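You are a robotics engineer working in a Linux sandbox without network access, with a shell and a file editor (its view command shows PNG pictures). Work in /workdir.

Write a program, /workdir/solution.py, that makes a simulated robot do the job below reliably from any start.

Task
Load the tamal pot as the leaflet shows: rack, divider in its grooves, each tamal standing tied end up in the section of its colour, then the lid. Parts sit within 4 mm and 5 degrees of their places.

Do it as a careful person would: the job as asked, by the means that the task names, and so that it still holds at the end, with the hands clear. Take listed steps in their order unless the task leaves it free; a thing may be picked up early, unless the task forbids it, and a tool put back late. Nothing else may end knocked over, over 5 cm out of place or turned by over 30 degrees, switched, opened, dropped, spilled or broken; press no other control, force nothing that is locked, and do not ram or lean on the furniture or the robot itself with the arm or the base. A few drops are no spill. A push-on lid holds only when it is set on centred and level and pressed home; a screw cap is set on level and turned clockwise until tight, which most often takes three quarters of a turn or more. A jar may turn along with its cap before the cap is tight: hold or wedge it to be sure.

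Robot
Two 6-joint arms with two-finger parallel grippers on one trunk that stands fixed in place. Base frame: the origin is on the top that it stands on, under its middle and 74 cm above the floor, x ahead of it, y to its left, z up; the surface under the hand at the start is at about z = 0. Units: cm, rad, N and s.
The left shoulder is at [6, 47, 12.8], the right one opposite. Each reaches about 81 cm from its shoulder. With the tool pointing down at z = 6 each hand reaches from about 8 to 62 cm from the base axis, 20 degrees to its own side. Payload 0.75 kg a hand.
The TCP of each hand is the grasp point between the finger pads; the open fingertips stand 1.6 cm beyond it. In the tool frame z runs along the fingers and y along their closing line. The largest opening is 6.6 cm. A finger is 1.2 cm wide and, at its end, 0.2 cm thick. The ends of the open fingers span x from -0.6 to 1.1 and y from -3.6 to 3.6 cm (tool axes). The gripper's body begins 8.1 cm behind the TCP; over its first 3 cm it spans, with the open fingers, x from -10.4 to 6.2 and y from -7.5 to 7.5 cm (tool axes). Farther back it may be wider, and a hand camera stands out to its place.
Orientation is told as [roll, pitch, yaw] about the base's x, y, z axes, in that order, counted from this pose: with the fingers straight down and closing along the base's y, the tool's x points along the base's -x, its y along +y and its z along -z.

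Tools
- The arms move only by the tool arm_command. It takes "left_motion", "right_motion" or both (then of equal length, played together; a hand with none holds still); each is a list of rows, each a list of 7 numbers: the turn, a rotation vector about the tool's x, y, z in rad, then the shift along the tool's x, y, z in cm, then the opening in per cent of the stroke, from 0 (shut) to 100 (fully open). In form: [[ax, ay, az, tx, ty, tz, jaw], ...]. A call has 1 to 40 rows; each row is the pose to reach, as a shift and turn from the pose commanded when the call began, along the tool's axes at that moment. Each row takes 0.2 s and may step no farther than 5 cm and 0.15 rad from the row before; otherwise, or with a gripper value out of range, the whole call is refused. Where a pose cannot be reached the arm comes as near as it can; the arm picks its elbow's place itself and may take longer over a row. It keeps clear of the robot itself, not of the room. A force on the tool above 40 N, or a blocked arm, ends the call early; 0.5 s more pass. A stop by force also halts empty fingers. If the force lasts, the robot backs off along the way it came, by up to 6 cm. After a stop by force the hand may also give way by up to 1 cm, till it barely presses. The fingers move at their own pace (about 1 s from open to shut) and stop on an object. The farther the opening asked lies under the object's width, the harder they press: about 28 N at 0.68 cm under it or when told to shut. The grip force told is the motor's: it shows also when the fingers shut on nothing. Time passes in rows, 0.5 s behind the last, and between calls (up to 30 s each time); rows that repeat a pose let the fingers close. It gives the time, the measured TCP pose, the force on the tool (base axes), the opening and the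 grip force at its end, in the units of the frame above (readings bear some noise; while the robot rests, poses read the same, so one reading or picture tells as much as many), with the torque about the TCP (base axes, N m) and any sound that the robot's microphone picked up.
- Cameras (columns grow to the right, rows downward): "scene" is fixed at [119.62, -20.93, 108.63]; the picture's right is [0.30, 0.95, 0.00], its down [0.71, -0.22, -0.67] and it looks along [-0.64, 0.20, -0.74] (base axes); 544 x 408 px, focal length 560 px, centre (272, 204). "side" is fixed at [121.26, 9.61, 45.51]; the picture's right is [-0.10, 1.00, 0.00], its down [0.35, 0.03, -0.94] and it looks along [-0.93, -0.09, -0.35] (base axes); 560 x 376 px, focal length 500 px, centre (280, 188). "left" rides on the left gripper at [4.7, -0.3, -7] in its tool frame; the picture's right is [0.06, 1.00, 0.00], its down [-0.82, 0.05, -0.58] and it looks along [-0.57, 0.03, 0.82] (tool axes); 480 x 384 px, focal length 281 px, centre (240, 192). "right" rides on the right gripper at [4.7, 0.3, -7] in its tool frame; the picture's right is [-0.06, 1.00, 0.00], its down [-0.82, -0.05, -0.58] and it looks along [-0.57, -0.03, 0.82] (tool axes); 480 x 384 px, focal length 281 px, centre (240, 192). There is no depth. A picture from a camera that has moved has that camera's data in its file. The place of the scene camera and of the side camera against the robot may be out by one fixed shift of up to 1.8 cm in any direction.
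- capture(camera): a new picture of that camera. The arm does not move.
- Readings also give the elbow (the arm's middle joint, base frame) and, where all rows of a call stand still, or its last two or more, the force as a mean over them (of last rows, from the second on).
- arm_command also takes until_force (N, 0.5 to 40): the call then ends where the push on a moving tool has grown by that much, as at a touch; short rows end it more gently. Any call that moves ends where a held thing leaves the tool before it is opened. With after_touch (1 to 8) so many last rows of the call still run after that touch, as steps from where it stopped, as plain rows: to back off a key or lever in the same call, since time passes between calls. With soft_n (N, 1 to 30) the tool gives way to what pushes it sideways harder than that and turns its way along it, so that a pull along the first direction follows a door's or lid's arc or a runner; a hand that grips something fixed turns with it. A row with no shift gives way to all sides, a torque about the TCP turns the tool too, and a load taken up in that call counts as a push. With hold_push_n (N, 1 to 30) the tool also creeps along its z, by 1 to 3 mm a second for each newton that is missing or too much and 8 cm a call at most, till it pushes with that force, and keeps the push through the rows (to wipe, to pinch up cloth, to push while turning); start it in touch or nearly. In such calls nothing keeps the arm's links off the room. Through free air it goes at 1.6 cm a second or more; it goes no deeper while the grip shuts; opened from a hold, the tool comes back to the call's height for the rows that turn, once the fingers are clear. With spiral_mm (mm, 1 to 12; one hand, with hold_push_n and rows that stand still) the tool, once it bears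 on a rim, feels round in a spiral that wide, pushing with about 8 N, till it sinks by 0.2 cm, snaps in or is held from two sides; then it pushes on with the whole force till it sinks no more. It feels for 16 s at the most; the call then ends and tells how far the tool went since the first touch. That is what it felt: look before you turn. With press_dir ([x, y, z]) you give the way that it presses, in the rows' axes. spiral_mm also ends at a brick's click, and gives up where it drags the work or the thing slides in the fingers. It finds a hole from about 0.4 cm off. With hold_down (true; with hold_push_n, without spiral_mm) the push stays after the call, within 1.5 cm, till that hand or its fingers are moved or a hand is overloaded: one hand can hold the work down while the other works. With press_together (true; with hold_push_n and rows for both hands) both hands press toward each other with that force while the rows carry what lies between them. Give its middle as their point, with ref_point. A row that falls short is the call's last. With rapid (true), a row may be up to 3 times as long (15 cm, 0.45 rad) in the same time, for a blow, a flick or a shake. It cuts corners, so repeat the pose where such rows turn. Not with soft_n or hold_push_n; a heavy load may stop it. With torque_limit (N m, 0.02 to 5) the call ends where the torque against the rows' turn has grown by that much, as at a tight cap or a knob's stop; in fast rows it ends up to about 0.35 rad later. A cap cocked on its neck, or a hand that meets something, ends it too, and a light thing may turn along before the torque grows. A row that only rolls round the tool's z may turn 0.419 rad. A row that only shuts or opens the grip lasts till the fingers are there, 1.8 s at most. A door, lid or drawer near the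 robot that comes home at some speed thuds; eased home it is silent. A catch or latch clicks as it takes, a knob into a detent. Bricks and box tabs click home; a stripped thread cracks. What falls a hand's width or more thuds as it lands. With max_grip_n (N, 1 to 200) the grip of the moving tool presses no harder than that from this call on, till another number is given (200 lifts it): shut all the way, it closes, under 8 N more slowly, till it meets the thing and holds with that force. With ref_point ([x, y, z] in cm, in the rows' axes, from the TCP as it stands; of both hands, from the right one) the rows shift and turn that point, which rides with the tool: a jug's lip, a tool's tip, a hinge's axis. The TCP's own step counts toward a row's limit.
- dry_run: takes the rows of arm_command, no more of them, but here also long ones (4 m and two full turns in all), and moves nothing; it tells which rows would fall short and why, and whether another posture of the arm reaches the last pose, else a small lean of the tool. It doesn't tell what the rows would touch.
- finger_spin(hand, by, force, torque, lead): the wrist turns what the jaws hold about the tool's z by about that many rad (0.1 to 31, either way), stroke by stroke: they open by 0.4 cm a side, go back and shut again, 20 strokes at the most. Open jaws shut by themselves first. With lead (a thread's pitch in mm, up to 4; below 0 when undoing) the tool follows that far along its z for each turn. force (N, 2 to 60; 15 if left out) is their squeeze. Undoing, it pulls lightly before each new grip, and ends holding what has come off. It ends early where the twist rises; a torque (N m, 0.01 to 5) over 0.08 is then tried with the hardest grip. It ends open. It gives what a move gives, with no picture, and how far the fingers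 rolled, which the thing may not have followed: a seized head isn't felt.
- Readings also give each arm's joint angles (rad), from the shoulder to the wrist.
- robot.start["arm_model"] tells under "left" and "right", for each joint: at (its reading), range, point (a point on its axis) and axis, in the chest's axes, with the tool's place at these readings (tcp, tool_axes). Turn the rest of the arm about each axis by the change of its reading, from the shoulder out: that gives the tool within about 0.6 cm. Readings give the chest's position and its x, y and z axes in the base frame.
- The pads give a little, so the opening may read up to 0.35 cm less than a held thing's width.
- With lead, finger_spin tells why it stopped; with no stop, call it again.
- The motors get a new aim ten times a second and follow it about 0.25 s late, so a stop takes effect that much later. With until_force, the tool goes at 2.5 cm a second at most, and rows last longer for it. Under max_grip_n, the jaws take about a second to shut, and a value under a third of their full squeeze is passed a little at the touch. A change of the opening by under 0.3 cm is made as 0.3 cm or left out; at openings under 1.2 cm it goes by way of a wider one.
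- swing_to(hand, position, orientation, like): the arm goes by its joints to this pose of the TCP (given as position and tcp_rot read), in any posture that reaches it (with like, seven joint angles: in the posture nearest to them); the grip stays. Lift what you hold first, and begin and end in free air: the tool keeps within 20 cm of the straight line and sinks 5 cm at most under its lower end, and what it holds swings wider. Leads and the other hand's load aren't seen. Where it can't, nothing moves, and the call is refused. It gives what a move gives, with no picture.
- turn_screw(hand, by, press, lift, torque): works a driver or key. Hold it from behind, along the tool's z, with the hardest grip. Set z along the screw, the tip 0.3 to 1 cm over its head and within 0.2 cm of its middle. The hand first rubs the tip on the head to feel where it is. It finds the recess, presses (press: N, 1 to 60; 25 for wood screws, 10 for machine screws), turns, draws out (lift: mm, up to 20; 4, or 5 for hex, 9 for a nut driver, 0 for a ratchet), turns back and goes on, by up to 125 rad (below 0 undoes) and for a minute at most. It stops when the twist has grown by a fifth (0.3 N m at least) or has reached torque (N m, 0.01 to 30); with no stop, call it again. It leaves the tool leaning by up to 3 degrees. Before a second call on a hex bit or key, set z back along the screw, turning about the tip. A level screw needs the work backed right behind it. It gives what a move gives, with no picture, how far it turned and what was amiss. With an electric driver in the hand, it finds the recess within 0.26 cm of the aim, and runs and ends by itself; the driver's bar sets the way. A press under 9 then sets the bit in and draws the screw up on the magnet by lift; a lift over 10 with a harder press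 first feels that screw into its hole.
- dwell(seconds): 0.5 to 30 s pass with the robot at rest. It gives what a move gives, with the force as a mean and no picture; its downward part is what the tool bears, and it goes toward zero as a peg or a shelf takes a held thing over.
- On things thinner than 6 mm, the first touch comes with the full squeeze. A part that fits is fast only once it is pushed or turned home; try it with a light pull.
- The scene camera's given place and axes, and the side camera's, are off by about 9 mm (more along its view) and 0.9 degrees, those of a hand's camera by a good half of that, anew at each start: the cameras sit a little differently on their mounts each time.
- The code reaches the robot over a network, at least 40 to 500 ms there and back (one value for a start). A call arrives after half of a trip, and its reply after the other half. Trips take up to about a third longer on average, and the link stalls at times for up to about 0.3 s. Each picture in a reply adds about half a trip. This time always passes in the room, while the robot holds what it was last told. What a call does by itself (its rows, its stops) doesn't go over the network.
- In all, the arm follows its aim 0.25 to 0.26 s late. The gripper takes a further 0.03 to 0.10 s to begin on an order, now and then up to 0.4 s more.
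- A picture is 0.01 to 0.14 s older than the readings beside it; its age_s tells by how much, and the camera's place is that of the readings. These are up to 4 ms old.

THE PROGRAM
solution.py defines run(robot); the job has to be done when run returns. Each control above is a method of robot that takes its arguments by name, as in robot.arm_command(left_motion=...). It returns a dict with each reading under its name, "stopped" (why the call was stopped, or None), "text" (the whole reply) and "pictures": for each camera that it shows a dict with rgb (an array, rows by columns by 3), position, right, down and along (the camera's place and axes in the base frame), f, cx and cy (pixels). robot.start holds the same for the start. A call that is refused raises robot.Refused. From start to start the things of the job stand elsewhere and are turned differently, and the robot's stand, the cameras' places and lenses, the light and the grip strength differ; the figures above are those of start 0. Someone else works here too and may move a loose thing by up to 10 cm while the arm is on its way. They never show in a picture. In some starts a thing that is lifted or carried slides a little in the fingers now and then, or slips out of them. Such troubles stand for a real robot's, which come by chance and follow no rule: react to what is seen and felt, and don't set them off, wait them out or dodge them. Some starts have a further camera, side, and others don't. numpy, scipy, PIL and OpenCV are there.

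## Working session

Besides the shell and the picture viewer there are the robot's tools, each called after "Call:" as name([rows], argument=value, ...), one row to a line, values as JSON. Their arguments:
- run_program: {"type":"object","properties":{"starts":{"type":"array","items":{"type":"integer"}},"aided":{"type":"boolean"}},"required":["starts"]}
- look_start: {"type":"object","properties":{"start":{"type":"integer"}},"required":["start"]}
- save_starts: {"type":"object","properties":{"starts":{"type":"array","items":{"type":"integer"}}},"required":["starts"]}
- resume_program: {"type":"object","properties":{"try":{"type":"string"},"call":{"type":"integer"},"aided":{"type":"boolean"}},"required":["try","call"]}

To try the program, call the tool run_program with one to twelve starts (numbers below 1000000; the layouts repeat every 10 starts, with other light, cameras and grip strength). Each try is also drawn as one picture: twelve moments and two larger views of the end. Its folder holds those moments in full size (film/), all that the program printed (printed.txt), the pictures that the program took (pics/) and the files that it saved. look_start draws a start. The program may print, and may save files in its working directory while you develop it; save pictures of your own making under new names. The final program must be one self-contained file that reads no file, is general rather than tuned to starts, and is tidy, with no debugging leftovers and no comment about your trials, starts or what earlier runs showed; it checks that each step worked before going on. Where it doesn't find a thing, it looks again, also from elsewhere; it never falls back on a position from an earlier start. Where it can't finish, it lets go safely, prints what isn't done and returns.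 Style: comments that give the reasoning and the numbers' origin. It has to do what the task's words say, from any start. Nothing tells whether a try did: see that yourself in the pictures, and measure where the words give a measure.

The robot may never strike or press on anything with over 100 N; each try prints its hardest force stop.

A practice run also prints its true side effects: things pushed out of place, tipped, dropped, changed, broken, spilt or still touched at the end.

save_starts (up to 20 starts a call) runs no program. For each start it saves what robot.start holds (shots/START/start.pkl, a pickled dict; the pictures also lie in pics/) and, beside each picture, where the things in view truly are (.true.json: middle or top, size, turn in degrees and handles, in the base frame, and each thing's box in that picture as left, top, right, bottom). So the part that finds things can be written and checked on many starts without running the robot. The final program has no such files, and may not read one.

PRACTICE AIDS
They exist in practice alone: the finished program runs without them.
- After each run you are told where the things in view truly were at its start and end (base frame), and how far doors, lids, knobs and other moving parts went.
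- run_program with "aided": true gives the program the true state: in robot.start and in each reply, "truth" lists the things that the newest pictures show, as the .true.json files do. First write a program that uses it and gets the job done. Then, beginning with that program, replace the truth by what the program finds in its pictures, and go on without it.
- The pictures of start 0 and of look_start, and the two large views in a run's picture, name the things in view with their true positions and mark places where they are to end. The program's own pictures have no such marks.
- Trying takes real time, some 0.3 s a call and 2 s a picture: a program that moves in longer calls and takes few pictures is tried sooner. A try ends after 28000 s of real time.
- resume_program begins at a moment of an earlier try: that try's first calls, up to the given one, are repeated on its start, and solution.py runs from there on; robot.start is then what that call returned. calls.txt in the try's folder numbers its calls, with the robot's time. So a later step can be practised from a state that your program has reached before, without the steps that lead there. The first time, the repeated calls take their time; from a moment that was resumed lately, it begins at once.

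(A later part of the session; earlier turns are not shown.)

```bash
cd /workdir && cat src/p3_shapes.py
```

```text
# ---------------------------------------------------------------- the things' shapes

# How a piece of outline shows. For the steps, "inside" is the side away from its outward vector.
# A husk has an edge and patches of its colour; for these two, the colour's number is added.
ANY, DARK, BRIGHT, REDDISH, GREENISH, LINE, HUSK_EDGE, DOT, HUSK = 0, 1, 2, 3, 4, 5, 6, 9, 10
COLOURS = ("green", "red", "pink")          # the leaflet's order; also anticlockwise round the pot


class Outline:
    """Points of a thing's outline with their tangent, outward vector, kind and the curve they belong to."""

    def __init__(self, curves):
        self.points, self.tangents, self.outward = (
            np.vstack([np.broadcast_to(c[k], c[0].shape) for c in curves]) for k in range(3))
        self.kind = np.concatenate([np.full(len(c[0]), c[3]) for c in curves])
        self.curve = np.concatenate([np.full(len(c[0]), i) for i, c in enumerate(curves)])

    def keep(self, mask):
        for name, value in vars(self).items():
            setattr(self, name, value[mask])
        return self


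def ring(radius, z, angles):
    a = np.radians(angles)
    return np.c_[radius * np.cos(a), radius * np.sin(a), np.full(len(a), z)]


def arc(radius, z, count, out, up, kind, start=0.0, end=360.0):
    """A level arc; its outward vector has the parts out (radial) and up."""
    angles = start + (end - start) * (np.arange(count) + 0.5) / count
    return ring(radius, z, angles), ring(1, 0, angles + 90), ring(out, up, angles), kind


def stroke(a, b, count, outward, kind):
    a, b = np.array(a, float), np.array(b, float)
    return a + (b - a) * (np.arange(count)[:, None] + 0.5) / count, b - a, np.array(outward, float), kind


def dots(points, kind=DOT):
    return np.array(points, float), np.array([1.0, 0, 0]), np.array([0, 1.0, 0]), kind


def flanks(eye, radius, low, high, count, kind):
    """The two sides of an upright cylinder, as seen from the eye."""
    half = np.degrees(np.arccos(min(1.0, radius / norm(eye[:2]))))
    sides = [heading(bearing(eye) + sign * half) for sign in (-1, 1)]
    return [stroke(radius * s + low * UP, radius * s + high * UP, count, s, kind) for s in sides]


def facing(eye, radius):
    """The span of bearings in which the outer side of an upright cylinder faces the eye."""
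    half = np.degrees(np.arccos(min(1.0, radius / norm(eye[:2]))))
    return bearing(eye) - half, bearing(eye) + half


class Thing:
    """A thing of known shape. Its origin is the middle of its foot.

    Its dimensions were measured once from hand-camera pictures; where it stands is never assumed.
    TUBES (radius, bottom, top), DISCS (radius, height) and PLATES (bearing, length, height) lie
    just inside its surface and tell what it hides from view. BULK (x, y, top, radius) lists
    upright cylinders that cover it, for the arms to avoid.
    """
    TUBES = DISCS = PLATES = BULK = ()
    SYMMETRY = 0.0          # the turn after which it looks the same; 0 for a round thing
    SPAN = 7.0              # how far out the marks lie that show its turn
    GIRTH = 6.0             # two things' middles stand at least the sum of this apart
    GROUND = BOARD
    ROUGH = 0.04            # how far its true outline strays from the one drawn here
    SCORE, SHARE = 0.3, 0.45    # the least that a true sighting reaches in the search and in the fit

    def __init__(self, name):
        self.name, self.frame = name, None
        self.first = self.origin = None     # the poses that it was first and last taken from
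        self.tries = 0          # at loading it; one that has failed isn't repeated quite alike

    @property
    def pose(self):
        return self.frame.pose

    def middle(self, pose):
        return pose(self.HEIGHT / 2 * UP)

    def sunk(self, pose):
        """The height in its own frame up to which its outline isn't to be counted on."""
        return -np.inf

    def cylinders(self, pose):
        """Upright cylinders in the room that cover it at that pose."""
        bulk = np.array(self.BULK)
        return np.c_[pose(bulk[:, :3]) + UP * bulk[:, 3:] * np.sin(np.radians(pose.tilt)), bulk[:, 3]]

    def first_hit(self, eye, rays):
        """At what multiple of each ray from the eye this thing is met; infinite where it is missed."""
        first = np.full(len(rays), np.inf)

        def meet(s, within):
            s = np.nan_to_num(s, nan=-1.0, posinf=-1.0, neginf=-1.0)
            np.minimum(first, s, out=first, where=(s > 0) & within(eye + s[:, None] * rays))

        with np.errstate(divide="ignore", invalid="ignore"):
            for radius, low, high in self.TUBES:
                a, b = np.sum(rays[:, :2] ** 2, axis=1), rays[:, :2] @ eye[:2]
                root = np.sqrt(b ** 2 - a * (eye[:2] @ eye[:2] - radius ** 2))
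                for s in ((-b - root) / a, (-b + root) / a):
                    meet(s, lambda at: (at[:, 2] > low) & (at[:, 2] < high))
            for radius, z in self.DISCS:
                meet((z - eye[2]) / rays[:, 2], lambda at: norm(at[:, :2]) < radius)
            for angle, length, high in self.PLATES:
                along, across = heading(angle), heading(angle + 90)
                meet(-(eye @ across) / (rays @ across),
                     lambda at: (at @ along > 0) & (at @ along < length) & (at[:, 2] > 0) & (at[:, 2] < high))
        return first

    def hides(self, eye, points):
        return (1 - self.first_hit(eye, points - eye)) * norm(points - eye) > 0.3


# A step on the way into the pot: the height of the part's foot in the pot's frame, its shift (cm) and
# tilt (degrees) away from the fingers, the radius of its circling, whether it is counted from the
# rack's post instead of the seat, and whether the cameras check it.
Stage = collections.namedtuple("Stage", "height shift tilt circle on_post watched", defaults=(0, 0, 0, False, True))


class Part(Thing):
    """A thing that goes into the pot, and how it is handled."""
    PINCH = HOLD_YAW = None     # the point between the pads, and the hand's heading, in its own frame
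    HOLD_TURNS = range(0, 360, 15)      # turns of that grip which are as good
    LEANS = (15, 25, 35, 45)    # of the hand, the best first
    GAPS = OPENING = None       # the fingers' least and greatest gap on it, and their gap on the way there and back
    FORCE = 200.0               # no limit
    WOBBLE = 0.17               # how far it may turn against the pads' faces from one look to the next
    HOVER, LIFT = 4.5, 2.5      # straight down onto it from above its top, and straight up with it
    STAGES = ()                 # the first is clear of all in the way, the last just above its seat
    ATTEMPTS = 10               # at going through them, before it is put back
    REST = None                 # its foot's height in the pot's frame when it is home
    HANG = 0.4                  # it has caught on something if it stays that far above a stage
    AIM, PLAY = 0.18, 0.22      # how near to its line it is brought before it sinks, and before the fingers open
    PAD = np.array([0.4, 0.0, 0.4])     # the point of the tool's frame that is brought to PINCH: the pads' middle

    def hold(self, turned, lean, pinch):
        R = tool_axes(self.HOLD_YAW, lean)
        return Pose(turn_z(turned)) @ Pose(R, pinch - R @ self.PAD)

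    def holds(self):
        """Tool poses in its frame, each with its cost."""
        for turned, (rank, lean) in itertools.product(self.HOLD_TURNS, enumerate(self.LEANS)):
            yield self.hold(turned, lean, self.PINCH), 0.1 * ((rank - self.tries) % len(self.LEANS))

    def hover(self, pose, hold):
        """The tool's pose drawn up from a hold, in the plane of its fingers, till their tips are above the part."""
        tool = pose @ hold
        way = UP - tool.R[:, 1] * tool.R[2, 1]
        least = self.HOVER + 4 * np.sin(np.radians(pose.tilt))     # the camera has to take in all of a lying part
        return tool.shifted(way / way[2] * max(least, self.cylinders(pose)[:, 2].max() + 2.4 - tool.t[2]))

    def opening(self, hold):
        return self.OPENING

    def seats(self, yaw, hold):
        """Its right poses in the pot's frame, for a part that now has that yaw there."""
        return [Pose(turn_z(yaw + by), self.REST * UP) for by in (0, -60, 60)]

    def is_home(self, pose):
        """The task allows 4 mm and 5 degrees; a little is left for the measuring error."""
        return norm(pose.t[:2]) < 0.34 and abs(pose.t[2] - self.REST) < 0.3 and pose.tilt < 3


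class Pot(Thing):
    """x points to the middle of the green band; the grooves lie midway between the bands."""
    SYMMETRY = 360.0
    HEIGHT, BEAD, BEAD_Z, FLOOR = 11.5, 8.93, 11.44, 0.4
    BAND_R, BAND_LOW, BAND_HIGH, BAND_HALF = 8.49, 9.05, 11.29, 45.1
    TUBES = ((8.65, 0.0, 11.5),)
    BULK = ([(0, 0, FLOOR, BEAD)] + [(*p, 1.0) for p in ring(9.4, 11.6, np.arange(0, 360, 10))]
            + [(x, y, 10.5, 2) for x in (-2, 2) for y in (-10, 10)])       # floor, wall and handles

    def outline(self, eye):
        curves = [arc(self.BEAD, self.BEAD_Z, 60, 1, 0, ANY)]
        for k, colour in enumerate(COLOURS):
            kind = GREENISH if colour == "green" else REDDISH
            start, end = 120 * k - self.BAND_HALF, 120 * k + self.BAND_HALF
            curves += [arc(self.BAND_R, self.BAND_HIGH, 18, 0, 1, kind, start, end),
                       arc(self.BAND_R, self.BAND_LOW, 18, 0, -1, kind, start, end)]
            for angle, side in ((start, -90), (end, 90)):
                at = self.BAND_R * heading(angle)
                curves.append(stroke(at + (self.BAND_LOW + 0.3) * UP, at + (self.BAND_HIGH - 0.3) * UP, 4,
                                     heading(angle + side), kind))
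        outline = Outline(curves)
        # A band shows only from well inside its wall's plane.
        square_on = np.sum(unit(eye - outline.points) * -unit(outline.points * [1, 1, 0]), axis=1) > 0.15
        return outline.keep(square_on | (outline.curve == 0))


class Rack(Part):
    SYMMETRY = 60.0
    DECK, RADIUS, POST, HEIGHT = 2.64, 7.78, 0.4, 12.5
    HOLES = (2.17, 4.19, 6.21)      # rings of 6, 12 and 18
    TUBES, DISCS = ((0.38, 2.6, 12.4),), ((7.6, 2.55),)
    BULK = ((0, 0, DECK, RADIUS), (0, 0, HEIGHT, POST))
    PINCH, HOLD_YAW, GAPS, OPENING, WOBBLE = (0, 0, 11.0), 0, (0.5, 0.95), 3.2, 0.5
    STAGES, REST, PLAY = (Stage(12.8), Stage(6.5), Stage(1.4)), Pot.FLOOR, 0.13

    def seats(self, yaw, hold):
        """Any turn would fit; it is laid square, with a row of holes in line with the pot's handles."""
        return super().seats(yaw + wrap(90 - yaw, self.SYMMETRY), hold)

    def outline(self, eye):
        holes = [ring(r, self.DECK, np.arange(0, 360, 60 / (k + 1))) for k, r in enumerate(self.HOLES)]
        return Outline([dots(np.vstack(holes)), arc(self.RADIUS, self.DECK, 30, 1, 0, ANY)]
                       + flanks(eye, self.POST, 6.0, self.HEIGHT - 0.5, 6, ANY))


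class Divider(Part):
    """x runs along a vane."""
    SYMMETRY, GIRTH = 120.0, 2.0
    LENGTH, VANE, HUB, HEIGHT = 8.46, 7.4, 0.88, 9.2
    TUBES, PLATES = ((0.8, 0.0, 9.15),), tuple((a, 8.35, 7.3) for a in (0, 120, 240))
    BULK = [(0, 0, HEIGHT, HUB)] + [(*p, 0.6) for r in range(2, 9) for p in ring(r, 7.4, (0, 120, 240))]
    # Flat pads on a vane fix its turn, which the round hub would not.
    PINCH, HOLD_YAW, HOLD_TURNS, LEANS = (2.3, 0, 6.7), 180, (0, 120, 240), (25, 30, 20, 35, 15)
    GAPS, OPENING = (0.04, 0.35), 2.2
    # The hub meets the post at 12.9, the vanes meet the rim at 11.5 and the grooves at 9.95, each with about
    # 1.2 mm of play, which is the arm's own scatter. It circles onto the post and into the grooves. At the
    # rim it dips the two far vanes in first, leans them on the wall, and so brings the near one in.
    STAGES = (Stage(13.8, -0.04, on_post=True), Stage(12.35, -0.04, circle=0.1, on_post=True),
              Stage(12.2, -0.25, 4, watched=False), Stage(11.25, -0.25, 4), Stage(11.25, 0.3, 4, watched=False),
              Stage(10.7, 0.15), Stage(9.0, circle=0.1), Stage(4.2))
    REST, AIM = Pot.FLOOR + Rack.DECK, 0.09

    def seats(self, yaw, hold):
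        return [Pose(turn_z(groove), self.REST * UP) for groove in (60, 180, 300)]

    def is_home(self, pose):
        return super().is_home(pose) and abs(wrap(pose.yaw - 60, 120)) < 3

    def outline(self, eye):
        curves = [dots([self.HEIGHT * UP]), arc(self.HUB, self.HEIGHT, 10, 1, 0, BRIGHT)]
        curves += flanks(eye, self.HUB, self.VANE + 0.2, self.HEIGHT - 0.3, 3, ANY)
        for angle in (0, 120, 240):
            way, across = heading(angle), heading(angle + 90)
            face = 0.1 * across * np.sign(eye @ across)
            tip = self.LENGTH * way
            curves += [stroke(1.2 * way + self.VANE * UP, tip + self.VANE * UP, 12, across, LINE),
                       stroke(tip + 0.3 * UP, tip + (self.VANE - 0.3) * UP, 8, way, ANY),
                       stroke(way + face, tip + face, 8, -UP, ANY)]
        return Outline(curves)


class Lid(Part):
    FLANGE, FLANGE_Z, FOOT, SHOULDER, SHOULDER_Z = 8.82, 1.17, 8.14, 7.61, 4.08
    KNOB, KNOB_LOW, HEIGHT = 1.48, 6.12, 7.42
    TUBES = ((8.0, 0.1, 1.1), (7.8, 1.2, 2.5), (7.5, 2.5, 4.0), (1.2, 6.2, 7.3))
    DISCS = ((8.7, 1.1), (7.5, 3.95), (4.0, 5.0), (1.2, 7.3))
    BULK = ((0, 0, SHOULDER_Z + 0.4, FLANGE), (0, 0, 5.4, 5.5), (0, 0, HEIGHT, KNOB))
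    # A flat hand reaches far with the upper arm held high; it has to hover low to keep the knob in view.
    PINCH, HOLD_YAW, LEANS, HOVER = (0, 0, 6.8), 0, (50, 55, 45, 60, 35, 25), 3.0
    GAPS, OPENING = (2.55, 3.4), 5.0
    STAGES, REST = (Stage(14.8), Stage(12.2)), 10.53

    def outline(self, eye):
        near = facing(eye, self.KNOB)
        return Outline([arc(self.FLANGE, self.FLANGE_Z, 48, 1, 0, ANY),
                        arc(self.FOOT, self.FLANGE_Z, 48, 1, 0, ANY),
                        arc(self.SHOULDER, self.SHOULDER_Z, 48, 1, 0, ANY),
                        arc(self.KNOB, self.KNOB_LOW, 8, 1, -1, DARK, *near),
                        arc(self.KNOB, self.HEIGHT, 10, 1, 1, DARK, near[1], near[0] + 360)]
                       + flanks(eye, self.KNOB, self.KNOB_LOW + 0.2, self.HEIGHT - 0.2, 3, DARK))


class Tamal(Part):
    """x runs along the wider side. All sections are rounded boxes of the same proportions."""
    SYMMETRY, SPAN, GIRTH, ROUGH, SCORE, SHARE = 180.0, 0.5, 2.2, 0.09, 0.22, 0.38
    HEIGHT, FRILL, TIE, TIE_Z, SLIM = 10.1, 1.05, 0.85, 9.0, np.array([1.0, 0.85, 1.0])
    PROFILE = ((0.0, 1.5), (0.8, 1.66), (2.5, 1.7), (4.5, 1.65), (6.0, 1.6), (7.0, 1.48), (7.6, 1.34), (8.8, 0.87))
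    POCKET = 2.0            # how deep it stands in the tray
    TUBES, DISCS = ((1.25, 0.3, 6.8), (0.7, 6.8, 10.0)), ((1.05, 10.1), (1.2, 6.6))
    BULK = [(0, 0, z, 1.7) for z in (1.5, 3.5, 5.5, 7.5)] + [(0, 0, 10.3, 1.35)]
    # The fingertips take its shoulder across the wider side, which leaves room for its neighbours in
    # a row. The force stays below the 7 N that dent food.
    PINCH, PAD = (0, 0, 8.25), np.array([0.45, 0.0, 1.25])
    HOLD_YAW, HOLD_TURNS, LEANS = 90, (0, 180), (15, 20, 10, 25, 30, 0, 35)
    GAPS, OPENING, FORCE, HOVER, LIFT = (1.7, 3.8), 3.8, 6.5, 3.5, 11.5
    # Down in the pot, its neighbours and their mirror images confuse its outline, so it goes by feel there.
    STAGES, ATTEMPTS, REST, HANG = (Stage(14.6), Stage(4.3, watched=False)), 3, Divider.REST, 0.8
    # The leaflet's row of three, from the section's middle line; about 5 mm from each other and the vanes.
    SLOTS = ((4.62, -3.42), (3.9, 0.0), (4.62, 3.42))

    def __init__(self, colour):
        super().__init__(colour + " tamal")
        self.colour, self.number = colour, COLOURS.index(colour)
        self.section, self.slot = Pose(turn_z(120 * self.number)), None
        # The body's skin as a grid, by height and bearing, from PROFILE's heights and half widths.
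        z = np.linspace(0, self.PROFILE[-1][0], 15)[:, None, None]
        section = ring(1, 0, np.arange(0, 360, 12))
        section *= self.SLIM * np.sum(np.abs(section) ** 2.6, axis=1, keepdims=True) ** (-1 / 2.6)
        self.skin = np.interp(z, *np.array(self.PROFILE).T) * section + z * UP
        self.normals = unit(np.cross(np.roll(self.skin, -1, 1) - np.roll(self.skin, 1, 1), np.gradient(self.skin, axis=0)))

    def holds(self):
        yield from super().holds()
        # It is round enough to be taken at any turn, if need be.
        for turned, lean in itertools.product(range(0, 360, 30), (0, 15, 30, -15)):
            yield self.hold(turned, lean, self.PINCH), 6.0

    def rescue_holds(self):
        """Holds from all sides, with the fingertips well past its axis; its ends have to stay clear of the palm."""
        # Held off its centre of weight, at 4.5, a lying tamal swings, and from its shoulder it then slips.
        swing = 1.5 * np.sin(np.radians(self.pose.tilt)) ** 2
        # Only its tied end is to be had where it leans on the pot's wall; the fingers have least to go by there.
        costs = {9.3: 9.0, 8.25: 1.1, 6.5: 0.25, 4.5: 0.75, 2.0: 2.0}
        for turned, lean, height in itertools.product(range(0, 360, 15), range(-165, 181, 15), costs):
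            hold = self.hold(turned, lean, height * UP) @ Pose(t=0.45 * UP)
            if hold.inverse()([0 * UP, self.HEIGHT * UP])[:, 2].min() > -4.8:
                yield hold, min(2.0, abs(wrap(turned, 180)) / 15) + costs[height] + swing * (height - 4.5) ** 2

    def opening(self, hold):
        """The body is wider than the shoulder."""
        return self.OPENING if hold(self.PAD)[2] > 7.5 else self.OPENING + 1.2

    def lowest(self, pose):
        """The height of its lowest point."""
        return pose(np.vstack([*self.skin, ring(self.FRILL, self.HEIGHT, range(0, 360, 30))]))[:, 2].min()

    def seats(self, yaw, hold):
        """The fingers open across the row."""
        return [self.section @ Pose(turn_z(by - bearing(hold.R[:, 1])), (*self.slot, self.REST)) for by in (0, 180)]

    def is_home(self, pose):
        miss = self.section.inverse()(pose.t) - (*self.slot, self.REST)
        return norm(miss[:2]) < 0.7 and abs(miss[2]) < 0.7 and pose.tilt < 6

    def outline(self, eye):
        skin, normals, edge = self.skin, self.normals, HUSK_EDGE + self.number
        square = np.sum(normals * (eye - skin), axis=-1)
        # The flanks lie where the skin turns away from the eye: going round it, or, seen end on, along it.
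        curves = []
        for axis, sign in ((1, 1), (1, -1), (0, np.sign(eye[2]))):
            next_skin, next_normals, next_square = (np.roll(a, -1, axis) for a in (skin, normals, square))
            crossing = (sign * square < 0) & (sign * next_square >= 0)
            crossing[-1] &= bool(axis)
            part = (square[crossing] / (square - next_square)[crossing])[:, None]
            points = skin[crossing] + part * (next_skin - skin)[crossing]
            outward = normals[crossing] + part * (next_normals - normals)[crossing]
            curves.append((points, np.cross(outward, eye - points), outward, edge))
        rim, near = square[0] * np.sign(eye[2]) > 0.3 * norm(eye), bearing(eye)
        curves.append((skin[0, rim], np.cross(normals[0, rim], UP), normals[0, rim] - UP, edge))
        for points, *rest in (arc(self.FRILL, self.HEIGHT, 12, 1, 1, edge),
                              arc(self.TIE, self.TIE_Z, 10, 0, 1, edge, near - 55, near + 55),
                              arc(self.TIE, self.TIE_Z + 0.27, 8, 0, -1, edge, near - 50, near + 50)):
            curves.append((points * self.SLIM, *rest))
        shown = square[2:-2, ::3] > 0.3 * square[2:-2].max(axis=1, keepdims=True).clip(0)
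        curves.append(dots(skin[2:-2, ::3][shown][::2], HUSK + self.number))
        outline = Outline(curves)
        # The frill's edge doesn't show against the tamal's own husk.
        lost = (outline.curve == 4) & self.hides(eye, outline.points + 12 * unit(outline.points - eye))
        return outline.keep(~lost)

    def sunk(self, pose):
        """The tray may hide its foot, unless it has fallen over or is in a hand or in the pot."""
        return self.POCKET if pose.tilt < 45 and not (self.frame and self.frame.parent) else super().sunk(pose)


class Leaflet(Thing):
    """An A3 sheet that leans back from its lower edge; x points out of its face. It is only to be avoided."""
    SYMMETRY, SPAN, GIRTH, GROUND, ROUGH = 360.0, 21.0, 0.0, 0.0, 0.6
    TOP = np.array([-13.5, 0.0, 26.5])
    # Its drawings are dark ovals: place across and up the sheet, half width, half height.
    DRAWINGS = ([(y, 22.0, 2.5, 3.0) for y in (-15, -5, 5, 15)] + [(y, 13.2, 2.5, 3.0) for y in (-15, -5, 5)]
                + [(-10, 5.0, 3.1, 3.8), (10, 4.7, 3.4, 3.4)])
    BULK = [(-13.5 * k / 5, y, 26.5 * k / 5, 2.0) for k in range(1, 6) for y in range(-21, 22, 3)]
    berth = 1.0     # it stands that much higher where a corner rests on the board

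    def cylinders(self, pose):
        return super().cylinders(pose) + [0, 0, self.berth, 0]

    def outline(self, eye):
        sheet = np.array([[0, 1, 0], unit(self.TOP), [0, 0, 0]])
        left, right = -self.SPAN * sheet[0], self.SPAN * sheet[0]
        curves = [stroke(left + self.TOP, right + self.TOP, 12, self.TOP, BRIGHT)]
        curves += [stroke(end, end + self.TOP, 8, end, BRIGHT) for end in (left, right)]
        points, tangents, outward, _ = arc(1, 0, 6, 1, 0, DARK)
        for across, up, width, height in self.DRAWINGS:
            curves.append(((points * [width, height, 0] + [across, up, 0]) @ sheet, tangents @ sheet, outward @ sheet, DARK))
        outline = Outline(curves)
        return outline.keep(np.full(len(outline.points), unit(eye) @ np.cross(sheet[0], sheet[1]) > 0.35))


class Fingers(Thing):
    """The fingers' outline in the tool's frame: the hand camera's yardstick for its own seat."""
    # Corners of the finger at +y, with y from its gripping face: the tip's two ends, then points up
    # the edge on the camera's side and up the far edge.
    TIP_NEAR, TIP_FAR, EDGE_NEAR, EDGE_FAR = (0.96, 0.0, 1.5), (-0.02, 0.0, 1.5), (1.61, 1.55, -1.5), (-1.62, 0.44, -2.9)
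    TIP_THICK = 0.17

    def __init__(self, hand):
        super().__init__("fingers")
        self.frame = hand

    def corners(self, points, side):
        return (np.array(points, float) + [0, self.frame.gap / 2, 0]) * [1, side, 1]

    def outline(self, eye):
        curves = []
        for side in (-1, 1):
            near, far, up_near, up_far = self.corners([self.TIP_NEAR, self.TIP_FAR, self.EDGE_NEAR, self.EDGE_FAR], side)
            curves += [stroke(near + [0, side * self.TIP_THICK, 0], up_near, 14, (1, 0, 1), DARK),
                       stroke(near, far, 5, (0, -side, 0), DARK), stroke(far, up_far, 14, (0, -side, 0), DARK)]
        return Outline(curves)

    def solids(self):
        """Convex pieces that cover what the camera sees of the fingers."""
        blade = [self.TIP_NEAR, self.TIP_FAR, (0.96, 0.2, 1.5), (2.1, 2.7, -3.6), (2.1, 0.5, -3.6),
                 (-3.6, 0.9, -8.0), (-3.6, 6.0, -8.0), (0.0, 6.0, -6.0)]
        knuckle = [(x, y, z) for x, z in ((2.75, -3.3), (3.1, -4.6), (0.0, -7.5)) for y in (0.55, 4.0)]
        return [self.corners(piece, side) for piece in (blade, knuckle) for side in (-1, 1)]
```

```bash
cd /workdir && cat src/p4_sight.py
```

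```text
# ---------------------------------------------------------------- pictures

def sample(image, at):
    """Bilinear samples at pixel places (..., n, 2)."""
    at = np.asarray(at, np.float32)
    flat = at.reshape(-1, at.shape[-2], 2)
    values = cv2.remap(image, flat[..., 0], flat[..., 1], cv2.INTER_LINEAR, borderMode=cv2.BORDER_REPLICATE)
    return values.reshape(*at.shape[:-1], -1)


def blur(image, sigma):
    return cv2.GaussianBlur(image, (0, 0), sigma)


def chroma(rgb):
    """Red and blue against green, with the cameras' tone curve undone, so that shade changes neither."""
    logs = np.log(rgb + 0.02) + 2.5 * rgb
    return logs[..., ::2] - logs[..., 1:2]


def step_strength(slope, kind):
    """How much a slope of (grey, blush, warmth) along the outward normal looks like that kind of step."""
    if kind == ANY:
        return norm(slope)
    channel, sign = {DARK: (0, 1), BRIGHT: (0, -1), REDDISH: (1, -1), GREENISH: (1, 1)}[kind]
    return sign * slope[..., channel]


Still = collections.namedtuple("Still", "pose")
Match = collections.namedtuple("Match", "score pose pictures")


class Picture:
    # Grey; blush, which is about zero on steel and on wood whatever the light's cast, above zero on
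    # red and pink and below on green; and warmth, which tells wood from steel.
    CHANNELS = np.array([[0.33, 0.34, 0.33], [0.85, -1.35, 0.5], [0.7, 0.0, -0.7]], np.float32)
    FAINT = 0.008       # the least slope per pixel that is not grain, with mid grey at 0.5

    def __init__(self, data, camera, fingers=None):
        self.data, self.camera, self.fingers = data, camera, fingers
        self.f, self.centre = data["f"], np.array([data["cx"], data["cy"]]) - 0.5
        self.rgb = data["rgb"].astype(np.float32) / 255
        self.size = np.array(self.rgb.shape[1::-1])
        self.channels = blur(self.rgb @ self.CHANNELS.T, 0.6) * np.float32(0.75 / np.percentile(self.rgb, 90))
        self.wood, self.maps = np.median(camera.wood, axis=0).astype(np.float32), {}

    def still(self):
        """Keep the picture good for searches after its camera has moved on."""
        self.clear(self.centre)
        self.camera = Still(self.camera.pose)
        return self

    def pixels(self, seen):
        """Pixel places of points in the camera's own frame."""
        return self.f * seen[..., :2] / np.maximum(seen[..., 2:], 0.3) + self.centre

    def project(self, points):
        return self.pixels(self.camera.pose.inverse()(points))

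    def clear(self, at, margin=4):
        """Which pixel places lie in the picture and off the fingers."""
        if "clear" not in self.maps:
            free = np.zeros(self.size[::-1], np.uint8)
            free[1:-1, 1:-1] = 1
            for solid in self.fingers.solids() if self.fingers else ():
                hull = cv2.convexHull(self.pixels(self.camera.local.inverse()(solid)).astype(np.int32))
                cv2.fillConvexPoly(free, hull, 0)
            self.maps["clear"] = cv2.erode(free, np.ones((2 * margin + 1,) * 2, np.uint8)) > 0
        return self.maps["clear"][self.cells(at)]

    def cells(self, at):
        column, row = np.moveaxis(np.clip(np.rint(at), 0, self.size - 1).astype(int), -1, 0)
        return row, column

    def husks(self):
        """For each husk, from 0 to 1: how surely each pixel has its colour, and how well it may have it.

        Counted from the wood's, the chroma is about (-0.7, -0.15) for green, (1.25, 0.3) for red,
        (0.35, 0.65) for pink, (-0.4, 0.65) for steel and paper, and (-1.0, 1.0) for the table.
        """
        soft = blur(self.rgb, 1.0)
        red, blue = np.moveaxis(chroma(soft) - self.wood, -1, 0)
        blush = 0.85 * red + 0.52 * blue
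        # Where the red channel clips, the blue one still tells red from pink; in full glare pink turns white.
        clipped = np.clip((soft[..., 0] - 0.93) / 0.05, 0, 1)
        deep = (1 - clipped) * (red - 0.3 * blue - 0.47) + clipped * (0.47 - blue)
        margins = ([np.minimum(-0.27 - blush, 0.55 - blue) - clipped] * 2,
                   [np.minimum(blush - 0.45, deep + doubt) for doubt in (0, 0.15)],
                   [np.minimum(blush - 0.25 + glare * clipped, -deep) for glare in (0.12, 0.5)])
        return [np.clip(0.5 + np.dstack(pair) / 0.18, 0, 1) for pair in margins]

    def moved(self, image, way):
        """The image as it is that many pixels away from each pixel."""
        return cv2.warpAffine(image, np.float32([[1, 0, -way[0]], [0, 1, -way[1]]]), self.size)

    def darkness(self, radius):
        """How much darker each pixel is than all that surrounds it at a little over that radius."""
        size = 2 * int(np.ceil(1.3 * radius + 1.5)) + 1
        if ("dark", size) not in self.maps:
            grey = blur(self.channels[..., 0], max(0.5, 0.3 * radius))
            around = cv2.morphologyEx(grey, cv2.MORPH_CLOSE, cv2.getStructuringElement(cv2.MORPH_ELLIPSE, (size, size)))
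            self.maps["dark", size] = 1 - grey / (around + 1e-3)
        return self.maps["dark", size]

    def likeness(self, kind, direction, slack):
        """From 0 to 255: an outline of that kind, with its normal in that sixteenth, passes within slack pixels."""
        if kind >= HUSK and (direction or slack):
            return self.likeness(kind, 0, 0)
        if (kind, direction, slack) not in self.maps:
            if "slopes" not in self.maps:
                soft = blur(self.channels, 0.7)
                self.maps["slopes"] = [cv2.Sobel(soft, -1, *d, scale=0.125) for d in ((1, 0), (0, 1))]
            c, s = heading(direction * 22.5)[:2].astype(np.float32)
            dx, dy = self.maps["slopes"]
            if kind >= HUSK:
                match = self.husks[kind - HUSK][..., 1]
            elif kind == DOT:
                match = np.clip(self.darkness(direction) / 0.3, 0, 1)
            elif kind == LINE:
                sides = [self.moved(self.channels[..., 0], (k * c, k * s)) for k in (-2.5, 2.5)]
                ends = [self.moved(self.channels[..., 0], (-k * s, k * c)) for k in (-1.5, 1.5)]
                match = np.clip((np.minimum(*ends) - np.maximum(*sides)) / 0.05, 0, 1)
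            elif kind >= HUSK_EDGE:
                inside, outside = (self.moved(self.husks[kind - HUSK_EDGE], (k * c, k * s)) for k in (-2.5, 1.5))
                match = (inside * (1 - outside)).max(axis=-1)
            else:
                across, along = step_strength(c * dx + s * dy, kind), step_strength(c * dy - s * dx, kind)
                match = np.maximum(across, 0) ** 2 / (across ** 2 + 6 * along ** 2 + (1.5 * self.FAINT) ** 2)
            square = np.ones((2 * slack + 1,) * 2, np.uint8)
            self.maps[kind, direction, slack] = cv2.dilate((255 * match + 0.5).astype(np.uint8), square)
        return self.maps[kind, direction, slack]

    def find_edges(self, at, normals, kinds, reach):
        """For each place, the offset along its normal to the best edge of its kind, and that edge's strength."""
        offsets = np.arange(-reach - 2.5, reach + 2.6, 0.5)
        line = at[:, None] + offsets[None, :, None] * normals[:, None]
        beside = normals[:, None, ::-1] * [1, -1]
        profile = sum(sample(self.channels, line + k * beside) for k in (-1.5, 0, 1.5)) / 3
        slope = (profile[:, 7:-3] - profile[:, 3:-7]) / 2
        strength = np.zeros(slope.shape[:2])
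        for kind in set(kinds):
            if kind == LINE:
                grey = profile[kinds == kind, :, 0]
                middle, left, right = grey[:, 5:-5], grey[:, :-10], grey[:, 10:]
                strength[kinds == kind] = (middle - (left + right) / 2) / 2 * (middle > np.maximum(left, right))
            elif kind >= HUSK_EDGE:
                # A bright background bleeds into the husk's colour, so the step tells the edge's place.
                husk = sample(self.husks[kind - HUSK_EDGE], line[kinds == kind])
                leaves = (husk[:, :-10] * (1 - 0.7 * husk[:, 8:-2])).max(axis=-1)
                strength[kinds == kind] = (norm(slope[kinds == kind]) + self.FAINT) * leaves
            else:
                strength[kinds == kind] = step_strength(slope[kinds == kind], kind)
        offsets = offsets[6:-6]
        before, peak, after = strength[:, :-2], strength[:, 1:-1], strength[:, 2:]
        # Of several edges, a nearer one may be fainter.
        merit = np.where((peak >= before) & (peak > after), peak, 0) * np.exp(-(offsets / reach) ** 2)
        best = np.arange(len(at)), merit.argmax(axis=1)
        between = 0.25 * (before[best] - after[best]) / np.minimum(before[best] - 2 * peak[best] + after[best], -1e-9)
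        return offsets[best[1]] + between, np.where(merit[best] > 0, peak[best], 0)

    def find_dots(self, at, radius):
        """The middle of the dark spot at each place, and how dark it is."""
        darkness = self.darkness(np.median(radius))
        steps = np.linspace(-1, 1, 11)
        disc = np.array([p for p in itertools.product(steps, steps) if np.hypot(*p) <= 1])
        window = disc * (1.2 * radius + 2)[:, None, None]
        for _ in range(4):
            values = sample(darkness, at[:, None] + window)[..., 0]
            depth = values.max(axis=1)
            weight = np.maximum(values - 0.35 * depth[:, None], 0) + 1e-9
            at = at + np.einsum("nk,nkc->nc", weight, window) / weight.sum(axis=1)[:, None]
        return at, depth


class Sight:
    """Finds things in pictures by their outlines, and feeds what it measures to the belief."""
    HOLE = 0.35         # radius of the rack's holes, and about that of the hub's bore

    def __init__(self, belief, things, arms):
        self.belief, self.things, self.arms = belief, things, arms

    def hidden(self, picture, thing, points):
        """Which points lie behind the other things or behind an arm."""
        eye, hidden = picture.camera.pose.t, np.zeros(len(points), bool)
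        for other in self.things:
            if other is not thing:
                into = other.pose.inverse()
                hidden |= other.hides(into(eye), into(points))
        for arm in self.arms:
            if arm.fingers is not picture.fingers:
                hidden |= passes(eye, points, arm.balls(arm.hand.q, arm.hand.gap) * [1, 1, 1, 0.85])
        return hidden

    def sample_wood(self, picture, pot):
        """Learn the camera's cast from the board round the pot, where it is neither dark nor in full glare."""
        points = pot.pose(np.vstack([ring(radius, 0, np.arange(0, 360, 6)) for radius in (10, 11, 12, 13)]))
        at = picture.project(points)
        rgb = picture.rgb[picture.cells(at)]
        rgb = rgb[picture.clear(at) & ~self.hidden(picture, None, points) & (rgb[:, 0] > 0.3) & (rgb[:, 1] < 0.92)]
        red, blue = chroma(rgb).T
        # Where the red channel clips, it is taken at the wood's usual ratio to the blue one.
        picture.camera.wood = np.vstack([picture.camera.wood, np.c_[np.where(rgb[:, 0] > 0.96, -0.68 * blue, red), blue]])

    def visible(self, picture, thing, pose):
        """The part of the thing's outline, at that pose, which nothing known hides."""
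        eye = pose.inverse()(picture.camera.pose.t)
        outline = thing.outline(eye)
        outline.keep(outline.points[:, 2] > thing.sunk(pose))
        return outline.keep(~thing.hides(eye, outline.points) & ~self.hidden(picture, thing, pose(outline.points)))

    @staticmethod
    def drawn(picture, outline, pose):
        """The outline's pixel places, outward normals and depths."""
        seen = picture.camera.pose.inverse() @ pose
        points = seen(outline.points)
        at = picture.pixels(points)
        along = unit(picture.pixels(seen(outline.points + 0.01 * unit(outline.tangents))) - at)
        normals = along[:, ::-1] * [1, -1]
        outward = picture.pixels(seen(outline.points + 0.01 * outline.outward)) - at
        return at, normals * np.where(np.sum(normals * outward, axis=1) < 0, -1, 1)[:, None], points[:, 2]

    def scores(self, picture, thing, pose, shifts, slack):
        """How well the outline matches at each shift of that pose, from 0 to 1."""
        outline = self.visible(picture, thing, pose)
        if not len(outline.points):
            return np.zeros(len(shifts))
        _, normals, depth = self.drawn(picture, outline, pose)
        slack = max(slack, min(3, int(thing.ROUGH * picture.f / max(np.median(depth), 1))))
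        at = picture.project(pose(outline.points)[:, None] + shifts)
        clear = np.ones(at.shape[:2], bool) if thing is picture.fingers else picture.clear(at)
        rows, columns = picture.cells(at)
        directions = np.rint(np.degrees(np.arctan2(normals[:, 1], normals[:, 0])) / 22.5).astype(int)
        directions %= np.where(np.isin(outline.kind, (ANY, LINE)), 8, 16)
        sizes = np.clip(np.rint(self.HOLE * picture.f / np.maximum(depth, 1)), 1, 12).astype(int)
        directions = np.where(outline.kind < DOT, directions, sizes)
        match = np.zeros(clear.shape)
        for kind, direction in set(zip(outline.kind, directions)):
            i = (outline.kind == kind) & (directions == direction)
            match[i] = picture.likeness(kind, direction, slack)[rows[i], columns[i]] * clear[i] / 255
        # A few points that match by chance must not beat a whole outline.
        edge = outline.kind < HUSK
        score = match[edge].sum(axis=0) / (clear[edge].sum(axis=0) + 0.15 * edge.sum() + 8)
        return score if edge.all() else score * (match[~edge].sum(axis=0) + 0.5) / (clear[~edge].sum(axis=0) + 1)

    def search(self, picture, thing, pose, reach, swing=0.0, coarse=False, taken=()):
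        """The best match within reach (cm) and swing (degrees) of a standing pose: (score, pose)."""
        per_pixel = norm(pose.t - picture.camera.pose.t) / picture.f
        while True:
            slack = int(np.clip(np.ceil(reach / per_pixel / 25), 1, 4)) + (coarse and thing.SYMMETRY == 360)
            step = 1.5 * slack * per_pixel
            line = np.arange(-np.ceil(reach / step), np.ceil(reach / step) + 1) * step
            shifts = np.array([(x, y, 0) for x in line for y in line if np.hypot(x, y) <= reach + step])
            turn_step = np.degrees(1.3 * step / thing.SPAN)
            yaws = np.linspace(-swing, swing, 2 * int(np.ceil(swing / turn_step)) + 1)
            poses = [Pose(turn_z(yaw) @ pose.R, pose.t) for yaw in yaws]
            table = np.array([self.scores(picture, thing, p, shifts, slack) for p in poses])
            for other in taken:
                table[:, norm((pose.t + shifts - other.pose.t)[:, :2]) < thing.GIRTH + other.GIRTH] = 0
            # Slack makes the top flat; its middle is the answer.
            i, j = np.unravel_index(table.argmax(), table.shape)
            near = (table >= 0.97 * table[i, j]) & (norm(shifts - shifts[j]) < 2.5 * step) \
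                & (np.abs(np.arange(len(yaws)) - i) <= 2)[:, None]
            rows, columns = np.nonzero(near)
            pose = Pose(turn_z(yaws[rows].mean()) @ pose.R, pose.t + shifts[columns].mean(axis=0))
            if slack == 1 or coarse:
                return table[i, j], pose
            reach, swing = 3 * step, min(swing, 2 * turn_step)

    def scan(self, picture, thing, centre, reach, yaw=0.0, count=3):
        """The best separate matches of a standing thing anywhere within reach of a place, best first."""
        eye = picture.camera.pose.t
        tile = min(reach, 0.11 * norm(centre - eye) + 2)
        line = np.arange(-np.ceil(reach / tile), np.ceil(reach / tile) + 1) * 1.4 * tile
        places = np.array([(centre[0] + x, centre[1] + y, thing.GROUND) for x in line for y in line
                           if np.hypot(x, y) < reach + 0.3 * tile])
        at = picture.project(places + 4 * UP)
        edge = 0.7 * picture.f * tile / norm(places - eye)[:, None]
        in_view = np.all((at > -edge) & (at < picture.size + edge), axis=1)
        taken = [other for other in self.things if other is not thing]
        found = [self.search(picture, thing, Pose(turn_z(yaw), place), tile, thing.SYMMETRY / 2, True, taken)
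                 for place in places[in_view]]
        found = sorted(found, key=lambda match: -match[0])[:2 * count]
        found = [self.search(picture, thing, pose, 0.15 * tile, min(thing.SYMMETRY, 60 / thing.SPAN), taken=taken)
                 for _, pose in found]
        best = []
        for score, pose in sorted(found, key=lambda match: -match[0]):
            if all(norm(pose.t - other.t) > 3 for _, other in best):
                best.append((score, pose))
        return best[:count]

    def best(self, pictures, thing, poses, shifts, slack, cost=0.0):
        """The best match in all pictures of one of the poses at one of the shifts: (score, pose).

        The cost, by pose and shift, decides between matches that are nearly as good.
        """
        table = np.mean([[self.scores(picture, thing, pose, shifts, slack) for pose in poses] for picture in pictures], axis=0)
        i, j = np.unravel_index((table * (1 - cost)).argmax(), table.shape)
        return table[i, j], poses[i].shifted(shifts[j])

    def climb(self, pictures, thing, pose, slack):
        """Shift and turn a pose about its middle, in steps that suit the slack, as long as the match improves."""
        step = 0.15 * slack
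        shifts = step * grid(*[range(-2, 3)] * 3)
        for _ in range(6):
            axes = pose.R.T[:2 + (thing.SPAN > 1 and thing.SYMMETRY > 0)]
            poses = [pose] + [pose.swung(axis * step / max(3.5, thing.SPAN), thing.middle(pose)) for axis in (*axes, *-axes)]
            cost = 0.002 * (norm(shifts) / step + (np.arange(len(poses)) > 0)[:, None])
            before, (score, pose) = pose, self.best(pictures, thing, poses, shifts, slack, cost)
            if np.allclose(pose.t, before.t):
                break
        return score, pose

    def husk_poses(self, pictures, tamal, centre, reach):
        """Rough poses for a tamal in any attitude: along the space that all pictures show in its colour."""
        line, heights = np.arange(-reach, reach, 0.5), np.arange(0.5, 18, 0.5)
        cells = grid(centre[0] + line, centre[1] + line, heights)
        husk = np.array([picture.husks[tamal.number][picture.cells(picture.project(cells))] > 0.5 for picture in pictures])
        some = np.flatnonzero(husk[..., 0].sum(axis=0) >= 2)
        # A picture tells nothing of a cell that is hidden, or that lies before a known tamal of that colour.
        known = np.reshape([(*other.pose(z * UP), 2.2) for other in self.things for z in range(1, 11)
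                            if other.name == tamal.name], (-1, 4))
        tells = np.array([picture.clear(picture.project(cells[some])) & ~self.hidden(picture, tamal, cells[some])
                          & ~passes(picture.camera.pose.t, cells[some], known, beyond=True) for picture in pictures])
        solid = np.zeros(len(cells), bool)
        solid[some] = (tells.sum(axis=0) >= 2) & np.all(husk[:, some, 1] | ~tells, axis=0)
        labels = ndimage.label(ndimage.binary_dilation(solid.reshape(len(line), len(line), -1)))[0].ravel() * solid
        sizes = np.bincount(labels)
        for label in [k for k in np.argsort(-sizes) if k and sizes[k] > 25][:3]:
            lump = cells[labels == label]
            middle, longest = lump.mean(axis=0), np.linalg.eigh(np.cov(lump.T))[1][:, -1]
            for axis in (longest, -longest, UP):
                level = heading(bearing(axis) + 90)
                R, top = np.c_[level, np.cross(axis, level), axis], np.percentile((lump - middle) @ axis, 97)
                # Either all of it shows, or only the tied end.
                yield from (Pose(R, middle - back * axis) for back in (4.5, tamal.HEIGHT - top))

    def fallen_poses(self, pictures, part):
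        """Rough poses for a steel part that may have come to lie at any height below where it was last known."""
        last, line = part.pose, np.arange(-6, 6.1, 0.8)
        tilts = [np.radians(tilt) * heading(way) for tilt in (14, 28) for way in range(0, 360, 45)] + [0 * UP]
        for z in np.arange(last.t[2], 0, -1.2):
            level = Pose(turn_z(last.yaw), (*last.t[:2], z))
            poses = [level.swung(tilt, part.middle(level)) for tilt in tilts]
            yield self.best(pictures, part, poses, grid(line, line, [0]), 4)[1]

    def hunt(self, pictures, part, centre, reach):
        """The best match of a part in any attitude, in pictures from several sides."""
        rough = self.husk_poses(pictures, part, centre, reach) if isinstance(part, Tamal) else self.fallen_poses(pictures, part)
        twins = [other.middle(other.pose) for other in self.things if other is not part and other.name == part.name]
        matches = [(0.0, pose) for pose in (part.pose, part.origin, *rough) if pose]
        for slack, turns, keep in ((4, [0], 4), (2, [0], 2), (1, {0, part.SYMMETRY / 2}, 1)):
            matches = [self.climb(pictures, part, pose @ Pose(turn_z(by)), slack) for _, pose in matches for by in turns]
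            # A match that lies on a known tamal is that one.
            matches = [(score * all(norm(part.middle(pose) - twin) > part.GIRTH for twin in twins), pose)
                       for score, pose in matches]
            # Few things come to rest on their heads, so that takes a clearly better match.
            matches = sorted(matches, key=lambda match: -match[0] * (0.85 if match[1].tilt > 120 else 1))[:keep]
        return Match(*matches[0], pictures)

    def measure(self, picture, thing, pose, reach):
        """Pair outline points with what is found within reach (pixels) of them."""
        outline = self.visible(picture, thing, pose)
        at, _, depth = self.drawn(picture, outline.keep(outline.kind < HUSK), pose)
        if thing is picture.fingers:
            outline.keep(np.all((at > 4) & (at < picture.size - 5), axis=1))
        else:
            outline.keep(picture.clear(at) & (depth > 1))
        at, normals, depth = self.drawn(picture, outline, pose)
        edge, dot = outline.kind != DOT, outline.kind == DOT
        found, good = at.copy(), np.zeros(len(at), bool)
        if edge.any():
            offset, strength = picture.find_edges(at[edge], normals[edge], outline.kind[edge], reach)
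            found[edge] += offset[:, None] * normals[edge]
            good[edge] = strength > picture.FAINT
        if dot.any():
            found[dot], darkness = picture.find_dots(at[dot], self.HOLE * picture.f / depth[dot])
            good[dot] = darkness > 0.15
        # A dot is measured twice, along both axes of the picture.
        rows = np.r_[np.flatnonzero(good), np.flatnonzero(good & dot)]
        normals[dot] = [1, 0]
        normals = normals[rows]
        normals[good.sum():] = [0, 1]
        return dict(thing=thing, points=outline.points[rows], found=found[rows], normals=normals,
                    curve=outline.curve[rows], dot=dot[rows], expected=len(at) + dot.sum(),
                    near=np.maximum(1.2, thing.ROUGH * picture.f / depth[rows]))

    def misses(self, picture, pairs):
        """The pixel misses of the pairs, and how each unknown would shrink them."""
        camera, camera_twists = picture.camera.locate()
        pose, twists = pairs["thing"].frame.locate()
        points = pose(pairs["points"])
        seen = camera.inverse()(points)
        normals = pairs["normals"]
        miss = np.sum((pairs["found"] - picture.pixels(seen)) * normals, axis=1)
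        way = np.c_[normals, -np.sum(normals * seen[:, :2], axis=1) / seen[:, 2]] * picture.f / seen[:, 2:]
        way = way @ camera.R.T
        return miss, np.c_[np.cross(points, way), way] @ (twists - camera_twists)

    def fit(self, picture, thing, pose):
        """Update the belief from a thing's outline near that pose.

        Gives the share of the outline that matches, and by how many spreads the belief had to move.
        """
        belief = self.belief
        prior, certainty = belief.x.copy(), np.linalg.inv(belief.P)
        for reach, tolerance in ((5.0, 4.0), (3.0, 1.5), (2.0, 1.0)):
            pairs = self.measure(picture, thing, pose, reach)
            if len(pairs["points"]) < 9:
                return 0.0, 0.0
            for iteration in range(4):
                miss, J = self.misses(picture, pairs)
                # The guess may lie far from the belief, so at first no pair counts as an outlier.
                trust = np.ones(len(miss)) if reach == 5.0 and iteration == 0 else 1 / (1 + (miss / tolerance) ** 2) ** 2
                weight = trust / np.where(pairs["dot"], 0.4, 0.6) ** 2
                A = certainty + J.T @ (weight[:, None] * J)
                b = certainty @ (prior - belief.x) + J.T @ (weight * miss)
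                # Blur shifts a whole edge alike, by some 0.4 pixels: many points on it don't average that out.
                for curve in set(pairs["curve"][~pairs["dot"]]):
                    w = weight * (pairs["curve"] == curve)
                    common = 1 / (w.sum() + 1 / 0.4 ** 2)
                    A -= common * np.outer(w @ J, w @ J)
                    b -= common * (w @ J) * (w @ miss)
                belief.x += np.linalg.solve(A, b)
            pose = thing.pose
        belief.P = np.linalg.inv(A)
        share = np.sum(np.abs(self.misses(picture, pairs)[0]) < pairs["near"]) / (pairs["expected"] + 4)
        return share, np.sqrt((belief.x - prior) @ certainty @ (belief.x - prior))
```

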